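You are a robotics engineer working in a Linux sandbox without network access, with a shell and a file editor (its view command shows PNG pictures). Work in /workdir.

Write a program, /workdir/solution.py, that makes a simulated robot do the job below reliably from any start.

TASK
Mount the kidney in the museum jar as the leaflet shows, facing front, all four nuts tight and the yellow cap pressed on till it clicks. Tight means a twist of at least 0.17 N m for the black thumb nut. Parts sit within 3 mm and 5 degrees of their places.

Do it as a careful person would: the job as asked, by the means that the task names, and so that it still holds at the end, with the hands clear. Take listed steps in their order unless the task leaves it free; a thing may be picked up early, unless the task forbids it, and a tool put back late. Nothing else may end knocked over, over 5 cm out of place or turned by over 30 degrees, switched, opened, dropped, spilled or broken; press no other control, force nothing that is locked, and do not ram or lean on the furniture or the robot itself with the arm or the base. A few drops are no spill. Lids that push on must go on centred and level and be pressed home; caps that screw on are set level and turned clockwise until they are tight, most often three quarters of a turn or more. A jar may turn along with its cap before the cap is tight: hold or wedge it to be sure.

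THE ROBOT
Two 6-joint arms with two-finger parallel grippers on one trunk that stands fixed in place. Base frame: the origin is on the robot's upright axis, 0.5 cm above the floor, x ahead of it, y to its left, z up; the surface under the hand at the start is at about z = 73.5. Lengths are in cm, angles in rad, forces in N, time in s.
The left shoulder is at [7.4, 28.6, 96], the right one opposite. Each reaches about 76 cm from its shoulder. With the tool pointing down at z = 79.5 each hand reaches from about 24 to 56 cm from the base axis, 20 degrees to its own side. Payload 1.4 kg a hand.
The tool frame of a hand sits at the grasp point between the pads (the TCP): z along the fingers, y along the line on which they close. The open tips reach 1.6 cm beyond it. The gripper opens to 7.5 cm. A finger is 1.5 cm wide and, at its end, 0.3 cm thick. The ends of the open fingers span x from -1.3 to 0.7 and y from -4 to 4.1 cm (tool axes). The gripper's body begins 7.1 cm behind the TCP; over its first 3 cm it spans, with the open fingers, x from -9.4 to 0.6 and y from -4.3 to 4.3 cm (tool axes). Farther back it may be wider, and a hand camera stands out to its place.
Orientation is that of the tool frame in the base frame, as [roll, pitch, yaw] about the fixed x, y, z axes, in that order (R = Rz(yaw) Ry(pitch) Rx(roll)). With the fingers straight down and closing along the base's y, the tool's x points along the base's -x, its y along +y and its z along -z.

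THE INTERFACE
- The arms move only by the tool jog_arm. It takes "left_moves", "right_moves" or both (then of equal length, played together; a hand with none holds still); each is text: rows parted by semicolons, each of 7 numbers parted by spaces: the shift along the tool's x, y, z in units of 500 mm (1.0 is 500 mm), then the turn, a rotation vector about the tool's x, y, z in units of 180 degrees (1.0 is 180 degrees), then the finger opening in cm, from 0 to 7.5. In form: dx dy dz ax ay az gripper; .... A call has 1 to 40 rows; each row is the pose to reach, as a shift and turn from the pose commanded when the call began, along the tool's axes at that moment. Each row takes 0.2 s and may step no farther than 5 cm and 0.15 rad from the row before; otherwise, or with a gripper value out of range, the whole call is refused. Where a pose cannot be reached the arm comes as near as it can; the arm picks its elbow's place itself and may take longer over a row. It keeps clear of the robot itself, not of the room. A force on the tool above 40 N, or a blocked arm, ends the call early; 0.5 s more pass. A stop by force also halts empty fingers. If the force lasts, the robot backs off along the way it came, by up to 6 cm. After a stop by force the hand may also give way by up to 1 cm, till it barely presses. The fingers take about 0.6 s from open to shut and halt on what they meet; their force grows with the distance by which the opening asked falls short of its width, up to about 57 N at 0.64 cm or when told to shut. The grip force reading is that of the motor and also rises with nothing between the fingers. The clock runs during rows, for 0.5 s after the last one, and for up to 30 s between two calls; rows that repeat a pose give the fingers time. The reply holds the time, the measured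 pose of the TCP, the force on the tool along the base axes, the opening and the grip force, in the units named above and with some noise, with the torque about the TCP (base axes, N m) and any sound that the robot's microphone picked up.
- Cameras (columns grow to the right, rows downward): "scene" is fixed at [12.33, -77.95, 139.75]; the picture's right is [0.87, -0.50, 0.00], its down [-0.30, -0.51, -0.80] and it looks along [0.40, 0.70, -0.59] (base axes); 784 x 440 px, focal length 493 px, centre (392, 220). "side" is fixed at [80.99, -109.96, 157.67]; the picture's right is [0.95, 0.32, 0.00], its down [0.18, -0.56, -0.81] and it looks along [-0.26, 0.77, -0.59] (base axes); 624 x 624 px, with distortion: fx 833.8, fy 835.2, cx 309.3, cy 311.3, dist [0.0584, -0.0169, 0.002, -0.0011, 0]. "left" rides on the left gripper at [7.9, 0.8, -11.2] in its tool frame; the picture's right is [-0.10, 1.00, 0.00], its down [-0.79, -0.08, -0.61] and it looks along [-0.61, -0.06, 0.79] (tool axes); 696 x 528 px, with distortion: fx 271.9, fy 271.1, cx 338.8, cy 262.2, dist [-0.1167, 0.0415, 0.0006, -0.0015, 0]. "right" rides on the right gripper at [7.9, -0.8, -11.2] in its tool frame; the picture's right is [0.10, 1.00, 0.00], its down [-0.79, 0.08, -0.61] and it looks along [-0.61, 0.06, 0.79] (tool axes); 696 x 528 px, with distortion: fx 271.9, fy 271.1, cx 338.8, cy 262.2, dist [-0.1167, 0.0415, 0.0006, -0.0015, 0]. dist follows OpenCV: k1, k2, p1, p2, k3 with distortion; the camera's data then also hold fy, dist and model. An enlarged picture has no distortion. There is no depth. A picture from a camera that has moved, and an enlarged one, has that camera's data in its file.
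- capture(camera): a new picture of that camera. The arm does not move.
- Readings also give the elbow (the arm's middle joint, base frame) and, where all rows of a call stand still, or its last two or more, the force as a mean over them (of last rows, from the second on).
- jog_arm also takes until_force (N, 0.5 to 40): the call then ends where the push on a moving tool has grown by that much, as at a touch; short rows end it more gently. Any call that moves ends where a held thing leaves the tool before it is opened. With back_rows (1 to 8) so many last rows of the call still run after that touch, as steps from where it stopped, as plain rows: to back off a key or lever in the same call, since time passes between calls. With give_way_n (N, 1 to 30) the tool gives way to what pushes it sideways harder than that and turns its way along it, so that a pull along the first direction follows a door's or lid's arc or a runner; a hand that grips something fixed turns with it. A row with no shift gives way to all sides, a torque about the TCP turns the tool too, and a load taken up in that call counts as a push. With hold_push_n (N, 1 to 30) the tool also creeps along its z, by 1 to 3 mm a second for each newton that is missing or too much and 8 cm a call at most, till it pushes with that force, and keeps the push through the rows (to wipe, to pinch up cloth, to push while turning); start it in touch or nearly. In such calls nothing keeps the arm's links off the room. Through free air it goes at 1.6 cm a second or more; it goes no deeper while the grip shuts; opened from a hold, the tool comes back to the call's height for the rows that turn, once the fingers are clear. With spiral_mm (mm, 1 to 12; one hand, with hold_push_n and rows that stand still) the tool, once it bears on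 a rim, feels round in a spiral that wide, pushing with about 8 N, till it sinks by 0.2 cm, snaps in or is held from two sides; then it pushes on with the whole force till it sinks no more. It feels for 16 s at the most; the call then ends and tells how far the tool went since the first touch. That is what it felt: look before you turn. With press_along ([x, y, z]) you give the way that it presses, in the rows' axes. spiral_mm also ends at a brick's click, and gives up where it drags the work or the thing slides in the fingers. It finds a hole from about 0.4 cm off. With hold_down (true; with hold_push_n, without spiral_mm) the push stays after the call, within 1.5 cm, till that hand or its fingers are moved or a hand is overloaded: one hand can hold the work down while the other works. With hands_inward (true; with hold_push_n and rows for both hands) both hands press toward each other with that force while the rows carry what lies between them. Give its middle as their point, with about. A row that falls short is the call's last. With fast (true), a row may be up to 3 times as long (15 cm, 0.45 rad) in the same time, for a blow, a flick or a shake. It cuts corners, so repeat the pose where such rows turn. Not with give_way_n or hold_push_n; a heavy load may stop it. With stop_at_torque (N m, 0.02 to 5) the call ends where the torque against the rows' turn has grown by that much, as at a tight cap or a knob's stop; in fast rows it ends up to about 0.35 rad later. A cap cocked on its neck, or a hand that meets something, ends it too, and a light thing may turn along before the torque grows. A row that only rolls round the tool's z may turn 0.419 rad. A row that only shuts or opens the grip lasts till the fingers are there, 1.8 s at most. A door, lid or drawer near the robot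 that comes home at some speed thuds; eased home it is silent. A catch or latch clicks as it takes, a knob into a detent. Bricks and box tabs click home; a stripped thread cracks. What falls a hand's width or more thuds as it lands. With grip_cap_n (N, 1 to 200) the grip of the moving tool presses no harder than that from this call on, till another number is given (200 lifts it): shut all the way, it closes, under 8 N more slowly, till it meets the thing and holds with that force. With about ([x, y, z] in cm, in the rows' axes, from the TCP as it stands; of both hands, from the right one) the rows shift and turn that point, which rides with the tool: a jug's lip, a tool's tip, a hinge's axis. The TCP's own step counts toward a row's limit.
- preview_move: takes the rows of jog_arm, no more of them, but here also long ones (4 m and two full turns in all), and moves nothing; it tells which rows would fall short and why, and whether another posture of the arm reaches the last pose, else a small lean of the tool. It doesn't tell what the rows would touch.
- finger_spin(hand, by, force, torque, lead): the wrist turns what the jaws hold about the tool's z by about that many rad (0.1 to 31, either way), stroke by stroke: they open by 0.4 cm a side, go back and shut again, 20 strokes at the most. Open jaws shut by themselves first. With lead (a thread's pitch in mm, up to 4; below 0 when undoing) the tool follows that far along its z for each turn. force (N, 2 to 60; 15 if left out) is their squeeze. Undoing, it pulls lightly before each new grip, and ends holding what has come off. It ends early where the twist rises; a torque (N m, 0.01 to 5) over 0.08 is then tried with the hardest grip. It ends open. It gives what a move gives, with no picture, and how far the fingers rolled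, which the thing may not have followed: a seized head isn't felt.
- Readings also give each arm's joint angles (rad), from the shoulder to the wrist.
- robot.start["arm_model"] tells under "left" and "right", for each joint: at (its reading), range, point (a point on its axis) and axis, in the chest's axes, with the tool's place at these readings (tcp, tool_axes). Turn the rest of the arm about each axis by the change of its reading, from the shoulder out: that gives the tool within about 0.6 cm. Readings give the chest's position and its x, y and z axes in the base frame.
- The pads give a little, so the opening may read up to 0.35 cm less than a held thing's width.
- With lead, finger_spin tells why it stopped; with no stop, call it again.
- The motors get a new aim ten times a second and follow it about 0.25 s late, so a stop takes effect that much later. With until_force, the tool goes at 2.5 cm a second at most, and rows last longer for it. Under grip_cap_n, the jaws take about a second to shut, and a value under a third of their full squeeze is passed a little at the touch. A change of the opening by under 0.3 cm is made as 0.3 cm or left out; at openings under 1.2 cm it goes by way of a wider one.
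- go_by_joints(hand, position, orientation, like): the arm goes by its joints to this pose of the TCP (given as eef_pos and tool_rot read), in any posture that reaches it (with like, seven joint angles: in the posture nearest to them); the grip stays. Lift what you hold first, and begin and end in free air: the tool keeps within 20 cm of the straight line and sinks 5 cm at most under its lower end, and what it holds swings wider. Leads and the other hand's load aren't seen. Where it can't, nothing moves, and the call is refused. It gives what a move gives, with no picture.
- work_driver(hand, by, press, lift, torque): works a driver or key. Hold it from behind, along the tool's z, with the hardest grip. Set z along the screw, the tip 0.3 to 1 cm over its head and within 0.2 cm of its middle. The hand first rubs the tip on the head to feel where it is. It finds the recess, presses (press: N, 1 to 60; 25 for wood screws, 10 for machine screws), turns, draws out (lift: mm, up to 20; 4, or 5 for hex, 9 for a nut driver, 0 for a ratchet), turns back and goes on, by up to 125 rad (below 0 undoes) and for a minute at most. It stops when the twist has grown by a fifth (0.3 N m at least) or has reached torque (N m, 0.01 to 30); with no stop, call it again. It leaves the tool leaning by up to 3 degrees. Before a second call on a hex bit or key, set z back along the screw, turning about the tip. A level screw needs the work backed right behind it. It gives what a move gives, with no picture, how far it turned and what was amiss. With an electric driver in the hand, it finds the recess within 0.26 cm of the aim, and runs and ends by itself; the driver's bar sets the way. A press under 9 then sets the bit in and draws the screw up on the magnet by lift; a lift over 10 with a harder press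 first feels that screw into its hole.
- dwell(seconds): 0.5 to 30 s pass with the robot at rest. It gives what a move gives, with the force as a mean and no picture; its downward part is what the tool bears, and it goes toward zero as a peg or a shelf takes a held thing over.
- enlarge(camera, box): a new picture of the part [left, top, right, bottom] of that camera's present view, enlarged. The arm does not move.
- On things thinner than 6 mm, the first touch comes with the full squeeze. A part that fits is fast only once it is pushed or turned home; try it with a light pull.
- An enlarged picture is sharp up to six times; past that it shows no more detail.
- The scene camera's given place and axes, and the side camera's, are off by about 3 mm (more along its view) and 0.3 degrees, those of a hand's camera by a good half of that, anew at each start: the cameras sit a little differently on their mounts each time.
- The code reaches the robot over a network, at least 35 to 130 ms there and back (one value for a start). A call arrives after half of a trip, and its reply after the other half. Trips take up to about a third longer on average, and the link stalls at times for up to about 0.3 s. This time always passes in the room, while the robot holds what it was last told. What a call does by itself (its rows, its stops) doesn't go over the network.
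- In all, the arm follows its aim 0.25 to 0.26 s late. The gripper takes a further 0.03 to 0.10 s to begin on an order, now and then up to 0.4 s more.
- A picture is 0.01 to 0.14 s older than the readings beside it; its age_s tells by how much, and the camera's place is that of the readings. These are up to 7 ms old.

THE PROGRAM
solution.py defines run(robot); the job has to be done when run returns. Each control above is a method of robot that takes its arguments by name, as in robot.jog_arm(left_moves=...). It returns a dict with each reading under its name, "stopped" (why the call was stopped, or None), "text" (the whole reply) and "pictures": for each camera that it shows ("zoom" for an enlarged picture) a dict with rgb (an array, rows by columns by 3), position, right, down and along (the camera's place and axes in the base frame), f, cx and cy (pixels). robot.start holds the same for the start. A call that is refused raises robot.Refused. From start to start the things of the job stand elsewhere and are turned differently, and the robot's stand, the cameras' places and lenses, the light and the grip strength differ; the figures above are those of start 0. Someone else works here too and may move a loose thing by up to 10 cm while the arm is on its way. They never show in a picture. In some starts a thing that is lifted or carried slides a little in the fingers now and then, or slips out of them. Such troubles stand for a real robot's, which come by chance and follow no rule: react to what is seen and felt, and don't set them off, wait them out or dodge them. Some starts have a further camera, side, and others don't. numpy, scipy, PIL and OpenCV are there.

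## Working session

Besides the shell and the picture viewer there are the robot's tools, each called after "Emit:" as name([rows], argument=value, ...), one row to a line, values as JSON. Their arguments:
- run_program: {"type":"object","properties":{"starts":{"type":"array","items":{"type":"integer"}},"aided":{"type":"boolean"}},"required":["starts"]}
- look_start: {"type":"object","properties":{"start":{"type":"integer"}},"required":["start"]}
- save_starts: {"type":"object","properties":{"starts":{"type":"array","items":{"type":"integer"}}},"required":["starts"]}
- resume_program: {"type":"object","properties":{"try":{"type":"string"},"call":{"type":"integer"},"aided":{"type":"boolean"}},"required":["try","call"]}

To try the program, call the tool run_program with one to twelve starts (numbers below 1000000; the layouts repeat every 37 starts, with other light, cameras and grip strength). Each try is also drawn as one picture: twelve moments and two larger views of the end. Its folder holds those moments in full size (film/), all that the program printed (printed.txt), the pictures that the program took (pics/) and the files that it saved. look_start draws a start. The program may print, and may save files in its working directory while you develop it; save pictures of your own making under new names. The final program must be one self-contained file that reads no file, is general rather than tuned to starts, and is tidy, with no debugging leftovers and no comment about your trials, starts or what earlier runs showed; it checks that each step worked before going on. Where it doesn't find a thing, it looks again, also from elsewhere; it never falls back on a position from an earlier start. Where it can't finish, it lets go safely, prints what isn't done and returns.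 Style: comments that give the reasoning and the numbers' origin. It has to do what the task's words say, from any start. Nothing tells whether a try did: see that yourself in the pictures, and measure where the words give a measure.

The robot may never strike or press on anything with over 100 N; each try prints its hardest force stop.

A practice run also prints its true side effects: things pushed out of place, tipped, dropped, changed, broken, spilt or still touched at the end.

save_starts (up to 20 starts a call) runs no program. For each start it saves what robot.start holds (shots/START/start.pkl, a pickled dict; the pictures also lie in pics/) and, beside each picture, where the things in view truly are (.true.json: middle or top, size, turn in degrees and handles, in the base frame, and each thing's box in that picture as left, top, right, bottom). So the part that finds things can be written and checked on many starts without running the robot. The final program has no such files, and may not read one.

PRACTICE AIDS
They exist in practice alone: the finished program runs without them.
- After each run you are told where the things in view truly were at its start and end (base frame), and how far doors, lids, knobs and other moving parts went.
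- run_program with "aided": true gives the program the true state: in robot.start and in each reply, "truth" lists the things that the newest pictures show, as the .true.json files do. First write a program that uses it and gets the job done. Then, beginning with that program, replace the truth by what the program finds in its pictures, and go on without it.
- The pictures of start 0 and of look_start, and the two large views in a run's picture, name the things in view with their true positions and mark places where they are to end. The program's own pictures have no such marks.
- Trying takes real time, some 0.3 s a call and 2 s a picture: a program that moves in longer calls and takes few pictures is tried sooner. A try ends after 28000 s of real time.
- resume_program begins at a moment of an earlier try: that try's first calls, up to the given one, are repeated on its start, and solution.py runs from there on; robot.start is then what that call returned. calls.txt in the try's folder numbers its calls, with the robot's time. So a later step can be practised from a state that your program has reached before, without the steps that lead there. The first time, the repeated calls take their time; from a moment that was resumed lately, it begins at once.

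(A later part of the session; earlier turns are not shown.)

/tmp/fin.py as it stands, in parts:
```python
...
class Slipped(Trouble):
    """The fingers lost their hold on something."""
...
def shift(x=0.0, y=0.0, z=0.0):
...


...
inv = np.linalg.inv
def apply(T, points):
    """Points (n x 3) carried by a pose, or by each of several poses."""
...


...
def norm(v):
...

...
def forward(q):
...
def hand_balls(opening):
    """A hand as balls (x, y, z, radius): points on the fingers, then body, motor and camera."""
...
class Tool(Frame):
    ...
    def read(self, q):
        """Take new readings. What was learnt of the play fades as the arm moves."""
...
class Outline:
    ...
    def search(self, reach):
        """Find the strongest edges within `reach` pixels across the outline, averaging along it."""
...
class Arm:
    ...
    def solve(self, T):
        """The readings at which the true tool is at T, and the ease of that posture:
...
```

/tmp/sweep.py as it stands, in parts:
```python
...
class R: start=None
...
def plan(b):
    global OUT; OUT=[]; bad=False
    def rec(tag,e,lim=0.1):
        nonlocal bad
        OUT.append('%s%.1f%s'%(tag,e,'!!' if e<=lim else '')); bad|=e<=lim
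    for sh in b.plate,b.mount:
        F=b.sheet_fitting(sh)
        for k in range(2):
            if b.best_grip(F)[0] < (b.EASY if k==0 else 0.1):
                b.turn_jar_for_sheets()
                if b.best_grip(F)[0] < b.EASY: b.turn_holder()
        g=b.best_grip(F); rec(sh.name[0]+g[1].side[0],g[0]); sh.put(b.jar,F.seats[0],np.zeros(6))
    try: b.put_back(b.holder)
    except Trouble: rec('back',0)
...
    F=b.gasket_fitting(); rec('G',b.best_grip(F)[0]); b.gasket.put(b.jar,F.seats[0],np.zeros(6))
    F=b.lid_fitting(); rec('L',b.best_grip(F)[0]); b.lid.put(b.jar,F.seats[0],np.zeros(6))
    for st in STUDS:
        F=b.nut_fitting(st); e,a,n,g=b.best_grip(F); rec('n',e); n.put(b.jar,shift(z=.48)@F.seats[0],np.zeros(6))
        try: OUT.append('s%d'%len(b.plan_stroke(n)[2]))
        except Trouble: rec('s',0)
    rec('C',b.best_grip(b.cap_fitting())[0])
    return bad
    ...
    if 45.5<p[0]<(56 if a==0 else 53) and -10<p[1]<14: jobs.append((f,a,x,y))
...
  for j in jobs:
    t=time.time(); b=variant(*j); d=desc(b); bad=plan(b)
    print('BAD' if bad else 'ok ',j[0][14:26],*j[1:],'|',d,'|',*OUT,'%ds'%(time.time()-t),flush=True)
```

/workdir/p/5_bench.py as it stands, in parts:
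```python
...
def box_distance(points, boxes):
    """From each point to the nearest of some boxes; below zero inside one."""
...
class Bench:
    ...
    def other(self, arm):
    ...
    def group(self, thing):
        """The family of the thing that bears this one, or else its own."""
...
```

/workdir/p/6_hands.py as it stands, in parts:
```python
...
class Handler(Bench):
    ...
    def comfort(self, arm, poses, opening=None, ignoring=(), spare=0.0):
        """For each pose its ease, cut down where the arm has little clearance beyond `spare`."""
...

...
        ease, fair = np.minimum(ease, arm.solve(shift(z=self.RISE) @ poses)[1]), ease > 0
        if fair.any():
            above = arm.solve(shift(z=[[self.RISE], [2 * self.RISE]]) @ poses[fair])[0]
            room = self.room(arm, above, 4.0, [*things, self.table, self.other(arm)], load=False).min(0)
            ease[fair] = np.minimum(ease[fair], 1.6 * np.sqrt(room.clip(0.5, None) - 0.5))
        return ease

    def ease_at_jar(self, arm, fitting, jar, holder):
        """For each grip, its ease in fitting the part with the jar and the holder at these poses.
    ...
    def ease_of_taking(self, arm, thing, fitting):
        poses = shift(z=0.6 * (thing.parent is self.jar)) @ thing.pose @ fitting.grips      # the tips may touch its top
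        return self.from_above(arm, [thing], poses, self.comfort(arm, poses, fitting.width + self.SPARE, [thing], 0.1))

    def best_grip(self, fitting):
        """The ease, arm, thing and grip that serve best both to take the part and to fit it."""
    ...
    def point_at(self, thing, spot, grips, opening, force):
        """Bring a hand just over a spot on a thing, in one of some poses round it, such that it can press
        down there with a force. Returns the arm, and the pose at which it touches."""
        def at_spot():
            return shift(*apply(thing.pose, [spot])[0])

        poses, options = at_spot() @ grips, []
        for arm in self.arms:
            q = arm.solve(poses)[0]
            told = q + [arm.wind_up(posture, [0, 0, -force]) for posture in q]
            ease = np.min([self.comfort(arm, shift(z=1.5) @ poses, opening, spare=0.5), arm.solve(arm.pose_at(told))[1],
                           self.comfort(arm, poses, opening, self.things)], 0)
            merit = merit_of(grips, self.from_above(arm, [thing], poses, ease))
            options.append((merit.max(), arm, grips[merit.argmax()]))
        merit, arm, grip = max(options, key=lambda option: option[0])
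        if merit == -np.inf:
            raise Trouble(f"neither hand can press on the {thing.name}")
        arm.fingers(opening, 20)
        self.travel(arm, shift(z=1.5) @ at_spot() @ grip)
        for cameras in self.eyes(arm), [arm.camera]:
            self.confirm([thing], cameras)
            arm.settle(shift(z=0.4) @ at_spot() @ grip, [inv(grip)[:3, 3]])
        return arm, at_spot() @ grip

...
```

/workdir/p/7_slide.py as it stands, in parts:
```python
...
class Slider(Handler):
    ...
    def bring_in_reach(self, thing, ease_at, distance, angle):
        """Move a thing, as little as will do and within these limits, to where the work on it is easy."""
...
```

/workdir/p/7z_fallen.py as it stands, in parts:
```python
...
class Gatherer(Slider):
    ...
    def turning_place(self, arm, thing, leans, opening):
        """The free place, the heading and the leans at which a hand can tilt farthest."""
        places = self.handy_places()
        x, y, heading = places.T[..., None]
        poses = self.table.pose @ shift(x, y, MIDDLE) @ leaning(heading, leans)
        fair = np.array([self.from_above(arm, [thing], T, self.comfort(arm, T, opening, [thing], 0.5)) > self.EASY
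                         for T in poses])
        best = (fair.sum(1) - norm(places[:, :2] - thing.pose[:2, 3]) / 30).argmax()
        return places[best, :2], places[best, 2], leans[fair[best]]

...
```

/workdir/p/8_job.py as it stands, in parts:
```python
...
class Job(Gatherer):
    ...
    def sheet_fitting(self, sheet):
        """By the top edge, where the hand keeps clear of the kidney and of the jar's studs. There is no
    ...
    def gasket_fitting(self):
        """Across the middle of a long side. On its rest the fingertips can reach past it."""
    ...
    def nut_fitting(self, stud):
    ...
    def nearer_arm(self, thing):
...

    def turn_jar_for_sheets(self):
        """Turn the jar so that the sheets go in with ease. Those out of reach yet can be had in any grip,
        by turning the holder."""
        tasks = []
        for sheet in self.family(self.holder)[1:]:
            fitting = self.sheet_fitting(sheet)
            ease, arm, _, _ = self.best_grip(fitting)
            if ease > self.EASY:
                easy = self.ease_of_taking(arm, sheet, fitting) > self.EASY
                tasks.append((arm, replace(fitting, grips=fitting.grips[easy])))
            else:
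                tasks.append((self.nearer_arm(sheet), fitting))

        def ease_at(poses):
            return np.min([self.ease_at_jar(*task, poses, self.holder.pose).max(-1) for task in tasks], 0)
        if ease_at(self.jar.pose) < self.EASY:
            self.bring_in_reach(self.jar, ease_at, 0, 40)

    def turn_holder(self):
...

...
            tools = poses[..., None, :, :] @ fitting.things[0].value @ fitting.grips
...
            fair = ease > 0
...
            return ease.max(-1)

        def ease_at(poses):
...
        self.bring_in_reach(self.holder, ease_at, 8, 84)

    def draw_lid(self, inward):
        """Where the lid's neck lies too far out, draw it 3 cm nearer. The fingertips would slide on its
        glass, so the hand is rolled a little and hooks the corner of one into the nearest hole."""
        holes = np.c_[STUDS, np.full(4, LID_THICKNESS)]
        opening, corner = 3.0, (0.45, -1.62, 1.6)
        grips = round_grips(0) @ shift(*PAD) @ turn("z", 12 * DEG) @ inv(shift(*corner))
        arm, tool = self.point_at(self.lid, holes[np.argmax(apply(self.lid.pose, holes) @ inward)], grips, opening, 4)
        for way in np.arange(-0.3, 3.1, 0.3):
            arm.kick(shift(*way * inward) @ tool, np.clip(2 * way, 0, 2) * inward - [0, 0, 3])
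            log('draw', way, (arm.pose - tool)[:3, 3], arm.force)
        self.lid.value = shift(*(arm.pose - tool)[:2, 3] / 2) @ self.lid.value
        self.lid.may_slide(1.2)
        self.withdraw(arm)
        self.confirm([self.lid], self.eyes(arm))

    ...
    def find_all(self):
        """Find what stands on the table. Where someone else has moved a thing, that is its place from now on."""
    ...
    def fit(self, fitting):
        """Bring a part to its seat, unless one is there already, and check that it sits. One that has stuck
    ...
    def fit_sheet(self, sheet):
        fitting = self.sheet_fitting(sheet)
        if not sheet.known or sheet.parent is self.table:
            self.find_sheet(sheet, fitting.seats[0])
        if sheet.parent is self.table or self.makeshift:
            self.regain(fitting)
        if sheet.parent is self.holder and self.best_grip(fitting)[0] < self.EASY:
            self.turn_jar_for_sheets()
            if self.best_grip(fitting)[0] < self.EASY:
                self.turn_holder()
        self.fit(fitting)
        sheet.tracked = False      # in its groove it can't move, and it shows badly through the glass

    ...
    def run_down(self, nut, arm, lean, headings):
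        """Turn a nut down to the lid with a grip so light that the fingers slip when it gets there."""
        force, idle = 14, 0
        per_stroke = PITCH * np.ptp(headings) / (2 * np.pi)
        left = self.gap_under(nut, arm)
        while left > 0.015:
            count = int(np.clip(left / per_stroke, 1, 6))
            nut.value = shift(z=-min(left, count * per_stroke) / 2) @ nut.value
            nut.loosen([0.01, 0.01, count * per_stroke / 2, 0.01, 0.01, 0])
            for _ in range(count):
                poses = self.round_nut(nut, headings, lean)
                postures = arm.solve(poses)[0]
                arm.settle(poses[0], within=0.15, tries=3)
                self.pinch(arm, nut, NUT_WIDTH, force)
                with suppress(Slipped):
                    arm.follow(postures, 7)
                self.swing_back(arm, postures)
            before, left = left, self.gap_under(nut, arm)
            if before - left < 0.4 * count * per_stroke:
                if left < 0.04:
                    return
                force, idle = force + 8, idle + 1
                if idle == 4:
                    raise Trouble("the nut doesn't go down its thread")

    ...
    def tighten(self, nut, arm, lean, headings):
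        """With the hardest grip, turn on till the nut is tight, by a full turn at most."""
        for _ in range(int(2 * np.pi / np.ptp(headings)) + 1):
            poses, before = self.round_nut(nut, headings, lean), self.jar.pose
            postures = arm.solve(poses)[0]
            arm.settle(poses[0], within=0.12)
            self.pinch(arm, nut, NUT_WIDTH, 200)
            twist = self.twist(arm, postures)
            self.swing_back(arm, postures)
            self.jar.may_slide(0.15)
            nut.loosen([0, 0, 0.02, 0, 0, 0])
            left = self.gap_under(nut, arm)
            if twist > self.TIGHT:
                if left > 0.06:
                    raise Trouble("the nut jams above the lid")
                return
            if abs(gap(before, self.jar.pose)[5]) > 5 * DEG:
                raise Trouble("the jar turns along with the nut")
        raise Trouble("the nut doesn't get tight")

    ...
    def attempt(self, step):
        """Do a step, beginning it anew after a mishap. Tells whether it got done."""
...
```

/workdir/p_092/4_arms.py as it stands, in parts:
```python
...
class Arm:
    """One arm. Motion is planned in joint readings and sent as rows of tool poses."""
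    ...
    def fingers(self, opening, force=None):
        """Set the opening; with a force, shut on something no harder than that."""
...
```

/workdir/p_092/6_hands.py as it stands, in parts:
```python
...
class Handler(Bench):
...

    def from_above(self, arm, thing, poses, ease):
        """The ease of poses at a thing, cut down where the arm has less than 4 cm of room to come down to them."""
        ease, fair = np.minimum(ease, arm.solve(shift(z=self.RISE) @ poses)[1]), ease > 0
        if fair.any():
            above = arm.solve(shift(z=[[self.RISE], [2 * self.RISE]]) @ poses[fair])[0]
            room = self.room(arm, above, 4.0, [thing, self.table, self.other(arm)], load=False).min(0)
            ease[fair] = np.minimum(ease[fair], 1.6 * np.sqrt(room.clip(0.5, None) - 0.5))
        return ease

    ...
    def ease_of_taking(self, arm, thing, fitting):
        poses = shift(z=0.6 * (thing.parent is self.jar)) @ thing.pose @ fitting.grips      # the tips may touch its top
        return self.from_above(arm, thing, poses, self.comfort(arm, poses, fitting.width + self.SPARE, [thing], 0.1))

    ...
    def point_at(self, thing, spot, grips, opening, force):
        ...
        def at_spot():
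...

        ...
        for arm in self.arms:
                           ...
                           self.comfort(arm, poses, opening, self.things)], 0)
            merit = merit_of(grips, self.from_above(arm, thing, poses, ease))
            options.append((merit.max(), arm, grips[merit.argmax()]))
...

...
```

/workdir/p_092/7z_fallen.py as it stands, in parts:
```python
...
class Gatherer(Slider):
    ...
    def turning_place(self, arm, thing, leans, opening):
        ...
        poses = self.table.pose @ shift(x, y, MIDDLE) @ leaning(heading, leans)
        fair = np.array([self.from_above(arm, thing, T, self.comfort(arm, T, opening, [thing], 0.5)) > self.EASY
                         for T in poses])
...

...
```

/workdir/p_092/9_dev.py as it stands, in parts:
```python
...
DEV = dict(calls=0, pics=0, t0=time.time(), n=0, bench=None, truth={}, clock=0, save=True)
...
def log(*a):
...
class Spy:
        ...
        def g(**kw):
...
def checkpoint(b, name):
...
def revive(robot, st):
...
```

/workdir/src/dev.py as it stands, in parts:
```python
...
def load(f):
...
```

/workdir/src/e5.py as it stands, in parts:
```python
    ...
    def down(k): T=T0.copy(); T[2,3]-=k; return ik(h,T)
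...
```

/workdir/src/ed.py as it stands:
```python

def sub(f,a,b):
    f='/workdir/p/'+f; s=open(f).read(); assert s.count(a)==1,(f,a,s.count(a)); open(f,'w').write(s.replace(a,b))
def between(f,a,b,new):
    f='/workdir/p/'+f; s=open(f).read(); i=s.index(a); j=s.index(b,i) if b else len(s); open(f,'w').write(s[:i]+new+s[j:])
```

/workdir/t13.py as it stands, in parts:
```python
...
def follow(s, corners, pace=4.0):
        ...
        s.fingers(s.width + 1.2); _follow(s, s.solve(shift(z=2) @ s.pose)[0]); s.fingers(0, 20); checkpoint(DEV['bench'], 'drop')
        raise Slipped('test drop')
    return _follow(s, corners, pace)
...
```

```bash
cd /workdir && grep -n "from_above" p/*.py | cut -c1-160 && python - <<'E'
import sys; sys.path.insert(0,'src')
from ed import *
sub('6_hands.py', '''    def from_above(self, arm, thing, poses, ease):
        """The ease of poses at a thing, cut down where the arm has less than 4 cm of room to come down to them."""''',
'''    def from_above(self, arm, things, poses, ease):
        """The ease of poses at some things, cut down where the arm has less than 4 cm of room to come down."""''')
sub('6_hands.py', "[thing, self.table, self.other(arm)], load=False).min(0)", "[*things, self.table, self.other(arm)], load=False).min(0)")
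sub('6_hands.py', "return self.from_above(arm, thing, poses,", "return self.from_above(arm, [thing], poses,")
sub('6_hands.py', "self.from_above(arm, thing, poses, ease))", "self.from_above(arm, [thing], poses, ease))")
sub('7z_fallen.py', "self.from_above(arm, thing, T,", "self.from_above(arm, [thing], T,")
between('8_job.py', '    def turn_holder(self):', '    def draw_lid', '''    def turn_holder(self):
        """Turn the holder so that its sheets can be taken with grips that also do at the jar."""
        family = self.family(self.holder)
        fittings = [self.sheet_fitting(sheet) for sheet in family[1:]]

        def ease_of(arm, fitting, poses):
            tools = poses[..., None, :, :] @ fitting.things[0].value @ fitting.grips
            ease = np.minimum(arm.solve(tools)[1], self.ease_at_jar(arm, fitting, self.jar.pose, poses) + 0.5)
            fair = ease > 0
            if fair.any():      # a slide ends up to 0.7 cm off, and the hand then still has to clear the jar
                roomy = self.comfort(arm, tools[fair], fitting.width + self.SPARE, family, 0.8)
                ease[fair] = self.from_above(arm, family, tools[fair], np.minimum(ease[fair], roomy))
            return ease.max(-1)

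        def ease_at(poses):
            return np.array([[ease_of(arm, f, poses) for f in fittings] for arm in self.arms]).max(0).min(0)
        self.bring_in_reach(self.holder, ease_at, 8, 84)

''')
E
python - <<'E'
s=open('/tmp/sweep.py').read()
s=s.replace("  for j in jobs:\n","  if len(sys.argv)>3: jobs=jobs[:1]+[(f,0,0,0) for f in list(fs.values())[int(sys.argv[3])::2]]\n  for j in jobs:\n")
s=s.replace("    F=b.gasket_fitting(); rec","    if len(sys.argv)>3: return bad\n    F=b.gasket_fitting(); rec")
s=s.replace("rec(sh.name[0],b.best_grip(F)[0])","g=b.best_grip(F); rec(sh.name[0]+g[1].side[0],g[0])")
open('/tmp/sweep.py','w').write(s)
E
(timeout 570 python /tmp/sweep.py 1 1 0 > /tmp/sw1.txt 2>&1 & timeout 570 python /tmp/sweep.py 2 1 1 > /tmp/sw2.txt 2>&1; wait); cat /tmp/sw1.txt /tmp/sw2.txt | sed 's/_start/./; s/ 0 0 0//'
```

```text
p/6_hands.py:53:    def from_above(self, arm, thing, poses, ease):
p/6_hands.py:76:        return self.from_above(arm, thing, poses, self.comfort(arm, poses, fitting.width + self.SPARE, [thing], 0.1))
p/6_hands.py:238:            merit = merit_of(grips, self.from_above(arm, thing, poses, ease))
p/7z_fallen.py:62:        fair = np.array([self.from_above(arm, thing, T, self.comfort(arm, T, opening, [thing], 0.5)) > self.EASY
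ok  095.198 | 47,1,-129 69,11,-108 | j(0,0,-19) h(-0,0,-11) br2.0 kr2.0 46s
ok  095.190 | 57,3,-60 50,26,-52 | bl2.9 kl3.8 0s
BAD 095.193 | 59,-4,-88 75,17,-123 | h(-2,-2,-11) bl-26.8!! h(-2,-0,-16) kr0.5 h(4,2,26) 39s
ok  095.195 | 52,1,-92 67,20,-73 | h(0,0,7) bl1.6 kl3.8 69s
ok  081.161 | 52,0,-84 60,23,-63 | bl3.1 kl3.5 0s
ok  095.200 | 58,-4,-103 72,18,-75 | j(-0,-0,20) h(-0,0,22) bl3.2 kl3.7 h(-1,-1,-23) 27s
ok  091.165 | 52,2,-85 64,24,-105 | h(-2,0,37) bl3.0 kl3.5 h(3,-0,-37) 69s
ok  091.169 | 54,-3,-86 57,18,-110 | h(1,0,30) bl2.5 kl3.4 h(-1,-1,-29) 62s
ok  091.171 | 53,-11,-96 67,12,-79 | h(0,-0,6) bl2.5 kl3.0 36s
ok  091.173 | 49,13,-81 56,37,-69 | h(-0,-0,8) bl2.7 kl3.0 136s
ok  091.175 | 60,6,-94 68,31,-78 | j(0,0,15) h(0,0,25) bl2.7 kl3.3 h(-0,-0,-26) 33s
ok  095.198 | 47,1,-129 69,11,-108 | j(0,-0,-21) h(-1,1,-9) br1.7 kr1.9 53s
ok  095.191 | 56,9,-90 67,28,-88 | h(-0,0,37) bl1.6 kl2.8 h(-0,0,-37) 25s
ok  095.194 | 60,2,-88 63,27,-106 | h(2,2,53) bl1.5 kl2.1 h(-2,-2,-54) 17s
ok  095.197 | 51,-7,-102 64,11,-82 | j(0,-0,14) h(0,0,9) bl2.6 kl3.8 85s
ok  095.199 | 56,-2,-102 66,16,-103 | j(-0,0,25) h(-0,1,37) bl2.6 kl3.6 h(-0,-1,-38) 45s
ok  081.164 | 51,-8,-92 63,16,-75 | bl1.2 kl3.3 0s
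ok  091.166 | 52,-8,-103 64,10,-75 | j(0,0,13) bl2.4 kl3.1 1s
ok  091.170 | 56,-4,-92 64,20,-77 | h(2,0,9) bl2.2 kl2.9 37s
ok  091.172 | 58,-7,-93 67,13,-106 | j(-0,0,16) h(-0,-0,35) bl2.5 kl2.6 h(1,0,-32) 35s
ok  091.174 | 51,19,-82 50,44,-87 | h(-1,0,30) bl3.1 kl3.0 h(0,-0,-28) 73s
ok  091.176 | 53,-1,-98 70,18,-111 | h(0,0,53) bl0.8 kl1.7 h(0,-0,-55) 22s
ok  092.178 | 52,-7,-97 62,13,-104 | j(0,-0,8) br1.3 h(-0,0,18) kl2.7 54s
ok  092.180 | 50,3,-85 56,27,-124 | h(-0,1,-17) br1.6 kr2.9 74s
ok  092.182 | 53,6,-94 60,31,-122 | h(-2,6,60) bl2.2 kl3.1 h(2,-6,-60) 30s
```

```bash
cd /workdir && python - <<'E'
import sys; sys.path.insert(0,'src')
from ed import *
sub('6_hands.py', '''    def from_above(self, arm, things, poses, ease):
        """The ease of poses at some things, cut down where the arm has less than 4 cm of room to come down."""''', '''    def from_above(self, arm, thing, poses, ease):
        """The ease of poses at a thing, cut down where the arm has less than 4 cm of room to come down to them."""''')
sub('6_hands.py', "[*things, self.table, self.other(arm)], load=False).min(0)", "[thing, self.table, self.other(arm)], load=False).min(0)")
sub('6_hands.py', "return self.from_above(arm, [thing], poses,", "return self.from_above(arm, thing, poses,")
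sub('6_hands.py', "self.from_above(arm, [thing], poses, ease))", "self.from_above(arm, thing, poses, ease))")
sub('7z_fallen.py', "self.from_above(arm, [thing], T,", "self.from_above(arm, thing, T,")
between('8_job.py', '    def turn_holder(self):', '    def draw_lid', '''    def turn_holder(self, arm):
        """Turn the holder so that an arm can take its sheets with grips that also do at the jar."""
        fittings = [self.sheet_fitting(sheet) for sheet in self.family(self.holder)[1:]]

        def ease_of(fitting, poses):
            tools = shift(z=[[0], [self.RISE]]) @ fitting.things[0].value @ fitting.grips
            taking = arm.solve(poses[..., None, None, :, :] @ tools)[1].min(-2)
            return np.minimum(taking, self.ease_at_jar(arm, fitting, self.jar.pose, poses) + 0.5).max(-1)
        self.bring_in_reach(self.holder, lambda poses: np.min([ease_of(f, poses) for f in fittings], 0), 8, 84)

''')
sub('8_job.py', '''    def turn_jar_for_sheets(self):
        """Turn the jar so that the sheets go in with ease. Those out of reach yet can be had in any grip,
        by turning the holder."""''', '''    def turn_jar_for_sheets(self, taker):
        """Turn the jar so that the sheets go in with ease. Those out of reach yet can be had by the taker
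        in any grip, by turning the holder."""''')
sub('8_job.py', "tasks.append((self.nearer_arm(sheet), fitting))", "tasks.append((taker, fitting))")
sub('8_job.py', '''        if sheet.parent is self.holder and self.best_grip(fitting)[0] < self.EASY:
            self.turn_jar_for_sheets()
            if self.best_grip(fitting)[0] < self.EASY:
                self.turn_holder()
''', '''        nearer = self.nearer_arm(self.holder)
        for arm, enough in (nearer, self.EASY), (self.other(nearer), 0.11):      # the jar may be in the first one's way
            for make_room in self.turn_jar_for_sheets, self.turn_holder:
                if sheet.parent is self.holder and self.best_grip(fitting)[0] < enough:
                    make_room(arm)
''')
s=open('/tmp/sweep.py').read()
i=s.index("        for k in range(2):"); j=s.index("        g=b.best_grip(F)")
s=s[:i]+"        b.fit=lambda F:None\n        for k in range(3):\n            b.fit_sheet(sh)\n            if b.best_grip(F)[0]>0.1: break\n            OUT.append('again')\n"+s[j:]
open('/tmp/sweep.py','w').write(s)
E
(timeout 570 python /tmp/sweep.py 1 1 0 > /tmp/sw1.txt 2>&1 & timeout 570 python /tmp/sweep.py 2 1 1 > /tmp/sw2.txt 2>&1; wait); cat /tmp/sw1.txt /tmp/sw2.txt | sed 's/_start/./; s/ 0 0 0 |.*|//'
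```

```text
BAD 095.198 j(0,0,-19) h(-6,2,-27) again again again bl-17.3!! h(6,-2,28) kr2.0 55s
ok  095.190 bl2.9 kl3.8 1s
ok  095.193 h(-6,4,25) h(4,-4,42) bl2.6 kl3.1 h(1,0,-60) 9s
ok  095.195 h(-0,-0,8) bl1.6 kl3.8 8s
ok  081.161 bl3.1 kl3.5 1s
ok  095.200 j(-0,0,22) h(-1,-1,20) bl3.2 kl3.6 h(1,1,-19) 8s
ok  091.165 h(-1,-0,35) bl2.3 kl3.5 h(2,1,-34) 9s
ok  091.169 h(-0,-0,28) bl2.4 kl3.3 h(0,0,-30) 9s
ok  091.171 h(-0,-0,8) bl2.5 kl3.0 8s
ok  091.173 h(0,0,7) bl2.7 kl3.0 9s
ok  091.175 j(0,0,17) h(-0,0,23) bl2.2 kl3.3 h(1,-1,-21) 8s
ok  092.177 h(-0,-0,43) bl2.1 kl2.8 h(0,0,-46) 10s
ok  092.179 j(-0,0,19) h(0,0,20) bl1.9 kl3.6 h(0,0,-21) 9s
ok  092.181 j(-0,0,13) h(2,-0,33) bl2.5 kl3.8 h(-2,-0,-31) 9s
ok  092.183 h(0,-0,17) bl1.3 kl2.8 9s
ok  092.185 h(0,-4,55) bl2.1 kl3.6 h(-0,4,-53) 9s
ok  092.188 h(-2,0,32) bl2.8 kl3.1 h(2,0,-37) 9s
ok  095.192 h(-0,0,13) bl2.2 kl3.6 9s
BAD 095.198 j(0,-0,-21) h(-7,3,-25) h(-1,-2,-10) again again again bl-17.1!! h(8,0,35) kr2.2 55s
ok  095.191 h(-0,-0,37) bl1.6 kl2.8 h(0,0,-38) 9s
ok  095.194 h(2,2,54) bl1.5 kl2.1 h(-2,-2,-53) 8s
ok  095.197 j(-0,0,17) h(-0,-1,5) bl1.7 kl3.1 9s
ok  095.199 j(0,0,22) h(0,2,41) bl3.2 kl3.5 h(-0,-2,-43) 9s
ok  081.164 bl1.2 kl3.3 1s
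ok  091.166 j(-0,0,16) bl2.6 kl3.4 1s
ok  091.170 h(2,-0,11) bl2.0 kl2.9 8s
ok  091.172 j(0,-0,15) h(-1,0,38) bl3.0 kl3.3 h(0,-0,-36) 8s
ok  091.174 h(0,0,33) bl3.1 kl3.0 h(0,-0,-35) 9s
ok  091.176 h(0,-0,48) bl0.8 kl1.7 h(-0,0,-50) 8s
ok  092.178 j(-0,-1,11) h(-2,0,28) bl3.0 kl3.1 h(2,-0,-28) 9s
ok  092.180 h(-0,-0,52) bl3.2 kl3.3 h(0,0,-53) 10s
ok  092.182 h(-2,6,60) bl2.4 kl3.1 h(2,-6,-62) 9s
ok  092.184 h(-2,0,46) bl1.5 kl2.9 h(2,-1,-46) 9s
ok  092.186 bl2.6 kl3.8 1s
ok  095.189 h(-0,-0,28) bl3.0 kl3.3 h(0,-0,-30) 9s
ok  095.196 h(-0,-0,3) bl2.9 kl3.2 9s
```

```bash
cd /workdir && python - <<'E'
import sys; sys.path.insert(0,'src')
from ed import *
between('8_job.py', '    def turn_holder(self, arm):', '    def draw_lid', '''    def turn_holder(self, arm):
        """Turn the holder so that an arm can take its sheets with grips that also do at the jar.
        The hand's body has to clear the jar even if the holder ends 0.9 cm off."""
        fittings = [self.sheet_fitting(sheet) for sheet in self.family(self.holder)[1:]]
        body = hand_balls(0)[hand_balls(0)[:, 3] > 0]

        def ease_of(fitting, poses):
            grips = shift(z=[[0], [self.RISE]]) @ fitting.things[0].value @ fitting.grips
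            tools = poses[..., None, None, :, :] @ grips
            at_jar = self.ease_at_jar(arm, fitting, self.jar.pose, poses)
            ease = np.minimum(arm.solve(tools)[1], at_jar[..., None, :] + 0.5)
            fair = ease > 0
            room = box_distance(apply(inv(self.jar.pose) @ tools[fair], body[:, :3]), self.jar.shape.boxes) - body[:, 3]
            ease[fair] = np.minimum(ease[fair], 2 * (room.min(-1) - 0.9))
            return ease.min(-2).max(-1)
        self.bring_in_reach(self.holder, lambda poses: np.min([ease_of(f, poses) for f in fittings], 0), 8, 84)

''')
E
(timeout 570 python /tmp/sweep.py 1 1 0 > /tmp/sw1.txt 2>&1 & timeout 570 python /tmp/sweep.py 2 1 1 > /tmp/sw2.txt 2>&1; wait); cat /tmp/sw1.txt /tmp/sw2.txt | sed 's/_start/./; s/ 0 0 0 |.*|//' | awk '{printf "%s; ", $0} NR%2==0{print ""}'
```

```text
ok  095.198 j(0,0,-19) h(-6,2,-27) h(6,-2,16) br1.8 kr2.1 17s; ok  095.190 bl2.9 kl3.8 1s; 
ok  095.193 h(-6,4,25) h(4,-4,42) bl2.6 kl3.1 h(1,0,-60) 8s; ok  095.195 h(-0,-0,8) bl1.6 kl3.8 10s; 
ok  081.161 bl3.1 kl3.5 1s; ok  095.200 j(-0,0,22) h(-1,-1,20) bl3.2 kl3.6 h(1,1,-19) 8s; 
ok  091.165 h(-1,-0,35) bl2.3 kl3.5 h(2,1,-34) 10s; ok  091.169 h(-0,-0,28) bl2.4 kl3.3 h(0,0,-30) 10s; 
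ok  091.171 h(-0,-0,8) bl2.5 kl3.0 8s; ok  091.173 h(0,0,7) bl2.7 kl3.0 13s; 
ok  091.175 j(0,0,17) h(-0,0,23) bl2.2 kl3.3 h(1,-1,-21) 9s; ok  092.177 h(-0,-0,43) bl2.1 kl2.8 h(0,0,-46) 9s; 
ok  092.179 j(-0,0,19) h(0,0,20) bl1.9 kl3.6 h(0,0,-21) 9s; ok  092.181 j(-0,0,13) h(2,-0,33) bl2.5 kl3.8 h(-2,-0,-31) 9s; 
ok  092.183 h(0,-0,17) bl1.3 kl2.8 8s; ok  092.185 h(0,-4,55) bl2.1 kl3.6 h(-0,4,-53) 9s; 
ok  092.188 h(-2,0,32) bl2.8 kl3.1 h(2,0,-37) 10s; ok  095.192 h(-0,0,13) bl2.2 kl3.6 11s; 
ok  095.198 j(0,-0,-21) h(-7,3,-25) h(7,-4,14) br2.5 kr2.3 17s; ok  095.191 h(-0,0,35) bl1.6 kl2.8 h(0,-1,-34) 9s; 
ok  095.194 h(2,2,51) bl1.5 kl2.1 h(-2,-2,-49) 8s; ok  095.197 j(0,0,13) h(-0,0,13) bl3.2 kl3.6 9s; 
ok  095.199 j(-0,-1,17) h(0,0,42) bl2.7 kl3.3 h(-0,0,-42) 9s; ok  081.164 bl1.2 kl3.3 1s; 
ok  091.166 j(-0,0,9) bl1.8 kl3.0 1s; ok  091.170 h(2,0,16) bl2.2 kl2.9 8s; 
ok  091.172 j(-0,-0,11) h(0,-0,39) bl3.2 kl3.2 h(-1,0,-37) 9s; ok  091.174 h(-0,0,31) bl3.1 kl3.0 h(0,0,-25) 11s; 
ok  091.176 h(0,-0,46) bl0.8 kl1.7 h(0,0,-47) 8s; ok  092.178 j(-0,0,6) br1.0 h(-0,-1,23) kl2.9 h(0,1,-23) 6s; 
ok  092.180 h(-0,0,48) bl3.0 kl3.3 h(-0,-0,-44) 10s; ok  092.182 h(-2,6,59) bl2.0 kl3.1 h(2,-6,-60) 9s; 
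ok  092.184 h(-2,-0,46) bl1.7 kl2.9 h(2,0,-48) 8s; ok  092.186 bl2.6 kl3.8 1s; 
ok  095.189 h(0,-0,28) bl2.7 kl3.3 h(-1,0,-28) 12s; ok  095.196 h(-0,-0,2) bl2.3 kl3.2 10s; 
```

```bash
cd /workdir && grep -n "TROUBLE" runs/095_start189/log.txt | head -3; awk '/TROUBLE/{exit} {a[NR]=$0} END{for(i=NR-16;i<NR;i++)print a[i]}' runs/095_start189/log.txt | sed 's/  */ /g' | cut -c1-150; sed -n '/TROUBLE/,$p' runs/095_start189/log.txt | grep -E "gap|stroke|STEP" | head -12; cat > t14.py <<'E'
import warnings; warnings.simplefilter('ignore')
def run(robot):
    b = revive(robot, pickle.load(open('/workdir/runs/095_start192/s047.pkl', 'rb'))[0]); DEV['step'] = 4
    b.upset |= {b.gasket, b.cap, *b.nuts}
    b.find_all()
    print(b.attempt(b.fit_gasket))
E
./mk t14.py
```

```text
180:[599 1096s] TROUBLE the nut doesn't go down its thread
[456 757s] o052 0.9s l:0.80/0.84/0.83/0.92 s:0.82/0.96/0.85/0.92 jar (51.32 8.93 0.00 | 0.0 0.0 -75.2) d0.09; gasket (0.07 -0.04 14.01 | 0.0 0.0 -0.2)
[456 757s] gap 0.492
[503 858s] o053 0.9s l:0.83/0.85/0.83/0.87 s:0.80/0.95/0.87/0.81 jar (51.38 8.97 0.00 | 0.0 0.0 -75.1) d0.07; gasket (0.07 -0.04 14.01 | 0.0 0.0 -0.2)
[503 858s] gap 0.299
[548 974s] o054 0.7s l:0.85/0.84/0.89/0.87 s:0.81/0.95/0.88/0.79 jar (51.39 9.01 0.00 | 0.0 0.0 -74.9) d0.04; gasket (0.07 -0.04 14.01 | 0.0 0.0 -0.2)
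[548 974s] gap 0.072
[558 999s] o055 0.6s l:0.84/0.84/0.89/0.88 s:0.83/0.95/0.86/0.74 jar (51.42 9.03 0.00 | 0.0 0.0 -74.9) d0.03; gasket (0.07 -0.04 14.01 | 0.0 0.0 -0.2)
[558 999s] gap 0.049
[567 1021s] o056 0.6s l:0.84/0.84/0.90/0.89 s:0.84/0.95/0.88/0.81 jar (51.42 9.05 0.00 | -0.0 0.0 -74.9) d0.03; gasket (0.07 -0.04 14.01 | 0.0 0.0 -0.
[567 1021s] gap 0.046
[577 1046s] o057 1.4s l:0.82/0.84/0.91/0.90 s:0.86/0.95/0.89/0.79 jar (51.43 9.07 0.00 | -0.0 0.0 -74.9) d0.02; gasket (0.07 -0.04 14.01 | 0.0 0.0 -0.
[577 1046s] gap 0.043
[587 1070s] o058 1.0s l:0.83/0.85/0.92/0.89 s:0.84/0.95/0.89/0.77 jar (51.44 9.09 0.00 | -0.0 0.0 -74.9) d0.02; gasket (0.07 -0.04 14.01 | -0.0 0.0 -0
[587 1070s] gap 0.049
[599 1096s] o059 2.3s l:0.84/0.83/0.91/0.87 s:0.86/0.95/0.89/0.72 jar (51.46 9.10 0.00 | -0.0 0.0 -74.9) d0.02; gasket (0.07 -0.04 14.00 | -0.0 0.0 -0
[599 1096s] gap 0.051
[627 1126s] stroke left 36.0 [ 64. -96.]
[633 1135s] gap 0.004
[641 1144s] gap 0.005
[653 1174s] gap 0.006
[654 1176s] ===== STEP 8 nut 2 on and tight clock 853.2 MB 229
[706 1280s] stroke left 44.0 [  40. -104.]
[713 1287s] gap 0.478
[719 1294s] gap 0.480
[754 1382s] gap 0.301
[789 1491s] gap 0.112
[809 1556s] gap 0.019
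[817 1585s] gap 0.018
```

Emit:
resume_program(try="095_start192", call=255)

```text
start 192: the program ran to its end; ended at 394 s after 79 calls; force stops 0; side effects: none; picture: runs/096_start192/film.png
truly, at the start (base frame, cm): blue backing plate middle [66.4, 21.6, 80.8], turned -81.0 degrees; kidney mount middle [59.4, 20.4, 80.8], turned -81.0 degrees; red fibre gasket middle [39.4, 30.3, 76.0], turned -111.0 degrees; clear jar lid middle [55.4, -32.8, 75.8], turned 145.0 degrees; black thumb nut middle [35.3, -14.9, 75.1], turned 17.0 degrees; black thumb nut middle [31.0, -8.3, 75.1], turned 56.0 degrees; black thumb nut middle [42.0, -13.4, 75.1], turned 124.0 degrees; black thumb nut middle [30.3, -16.2, 75.1], turned -31.0 degrees; yellow filler cap middle [41.9, -23.2, 75.2], turned -16.0 degrees; museum jar middle [49.7, 1.4, 82.8], turned -92.0 degrees; gasket rest middle [39.4, 30.3, 75.1], turned -111.0 degrees; plate holder middle [62.9, 21.0, 76.1], turned -81.0 degrees
truly, at the end (base frame, cm): blue backing plate middle [51.6, 1.3, 82.2], turned -92.0 degrees; kidney mount middle [49.1, 1.3, 82.2], turned -92.0 degrees; red fibre gasket middle [49.6, 1.3, 88.6], turned 88.0 degrees; clear jar lid middle [55.4, -32.8, 75.8], turned 145.0 degrees; black thumb nut middle [35.3, -14.9, 75.1], turned 17.0 degrees; black thumb nut middle [31.0, -8.3, 75.1], turned 56.0 degrees; black thumb nut middle [42.0, -13.4, 75.1], turned 124.0 degrees; black thumb nut middle [30.3, -16.2, 75.1], turned -31.0 degrees; yellow filler cap middle [41.9, -23.2, 75.2], turned -16.0 degrees; museum jar middle [49.7, 1.4, 82.8], turned -92.0 degrees; plate holder middle [62.3, 20.3, 76.1], turned -66.0 degrees; gasket rest middle [39.4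, 30.3, 75.1], turned -111.0 degrees
True
```

```bash
cd /workdir && python - <<'E'
import sys; sys.path.insert(0,'src')
from ed import *
sub('8_job.py','''                if left < 0.04:
                    return''','''                if left < 0.07:      # it is down: from some sides a gap seems 0.5 mm wider than it is
                    return''')
sub('8_job.py','if left > 0.06:','if left > 0.09:')
import glob,re
n=0
for f in sorted(glob.glob('runs/0[5-9]*_start*/log.txt')):
    t=open(f).read()
    if 'STEP 1 ' not in t or 'test drop' in t: continue
    n+=1; step='';o=[]
    for l in t.splitlines():
        m=re.search(r'STEP (\d+)',l)
        if m: step=m.group(1)
        if 'TROUBLE' in l and 'held thing left' in l: o.append('s%s/r%s'%(step,re.search(r'row (\d+)',l).group(1)))
    if o: print(f[5:-8],o,'last',step,end=' | ')
print(n)
E
```

```text
058_start102 ['s2/r2'] last 13 | 058_start104 ['s2/r2'] last 13 | 058_start96 ['s3/r6'] last 3 | 058_start99 ['s11/r5'] last 13 | 060_start108 ['s5/r9'] last 5 | 060_start109 ['s3/r6', 's5/r4'] last 5 | 062_start120 ['s3/r2'] last 12 | 062_start121 ['s10/r11', 's10/r12'] last 12 | 064_start132 ['s7/r13'] last 12 | 064_start137 ['s7/r15'] last 12 | 064_start139 ['s2/r2'] last 12 | 064_start140 ['s2/r4'] last 2 | 070_start147 ['s2/r10'] last 2 | 081_start153 ['s3/r6'] last 6 | 081_start154 ['s6/r5'] last 12 | 081_start158 ['s3/r4'] last 12 | 081_start159 ['s5/r6'] last 12 | 081_start163 ['s5/r8'] last 12 | 091_start171 ['s6/r7'] last 12 | 092_start179 ['s5/r6', 's6/r4'] last 12 | 092_start180 ['s3/r2'] last 12 | 092_start181 ['s2/r6'] last 2 | 095_start190 ['s10/r15'] last 12 | 095_start192 ['s5/r6', 's5/r38'] last 5 | 104
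```

```bash
cd /workdir && cp -r p p_096 && cat > t16.py <<'E'
import warnings; warnings.simplefilter('ignore')
_follow, _glide = Arm.follow, Arm.glide
RNG = np.random.default_rng(int(time.time() * 1000) % 100000)
ODDS = {'blue plate': (0.45, 0.0), 'kidney mount': (0.45, 0.0), 'gasket': (0.2, 0.8), 'lid': (0.3, 0.3), 'nut': (0.15, 0.3), 'cap': (0.3, 0.6)}
PLAN = {}
def plan_for(t):
    if id(t) not in PLAN:
        a, b = ODDS[t.name]; PLAN[id(t)] = RNG.choice(['lift', 'way', 'no'], p=[a, b, 1 - a - b])
    return PLAN[id(t)]
def drop(s, *note):
    PLAN[id(s.held)] = 'no'; print('drop', s.held.name, *note); log('DROP', s.held.name, *note)
    s.fingers(s.width + 0.9); checkpoint(DEV['bench'], 'drop%d' % DEV['calls']); s.fingers(0, 20)
    raise Slipped('test')
def glide(s, T, pace=1.5):
    if s.held and pace == 1.0 and plan_for(s.held) == 'lift':
        h = RNG.uniform(2.2, 3.5); _glide(s, shift(z=h - 3.5) @ T, pace); drop(s, 'lift %.1f' % h)
    return _glide(s, T, pace)
def follow(s, corners, pace=4.0):
    if s.held and pace == 2.5 and plan_for(s.held) == 'way':
        c = np.vstack([s.q, np.atleast_2d(corners)])
        fine = np.vstack([np.linspace(a, b, 120) for a, b in zip(c, c[1:])]); P = forward(fine)[:, :3, 3]
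        along = np.r_[0, np.cumsum(norm(np.diff(P, axis=0)))]; d = RNG.uniform(1, along[-1] * (0.3 if s.held.name == 'lid' else 1))
        _follow(s, fine[along < d][::-9][::-1], pace); drop(s, '%d/%d' % (d, along[-1]))
    return _follow(s, corners, pace)
Arm.follow, Arm.glide = follow, glide
Job.fit_nut = lambda s, stud: s.fit(s.nut_fitting(stud))
E
./mk t16.py; sed -n '/def glide/,/def back_off/p' p/4_arms.py
```

```text
    def glide(self, T, pace=1.5):
        """Straight to T."""
        q, ease = self.solve(self.line(T))
        if ease.min() < 0.02:
            raise Trouble(f"the {self.side} arm can't reach there")
        onward = np.tanh((q - np.vstack([self.q, q[:-1]])) / 0.001)
        self.follow(q + self.FRICTION * onward, pace)

    def back_off(self, T):
```

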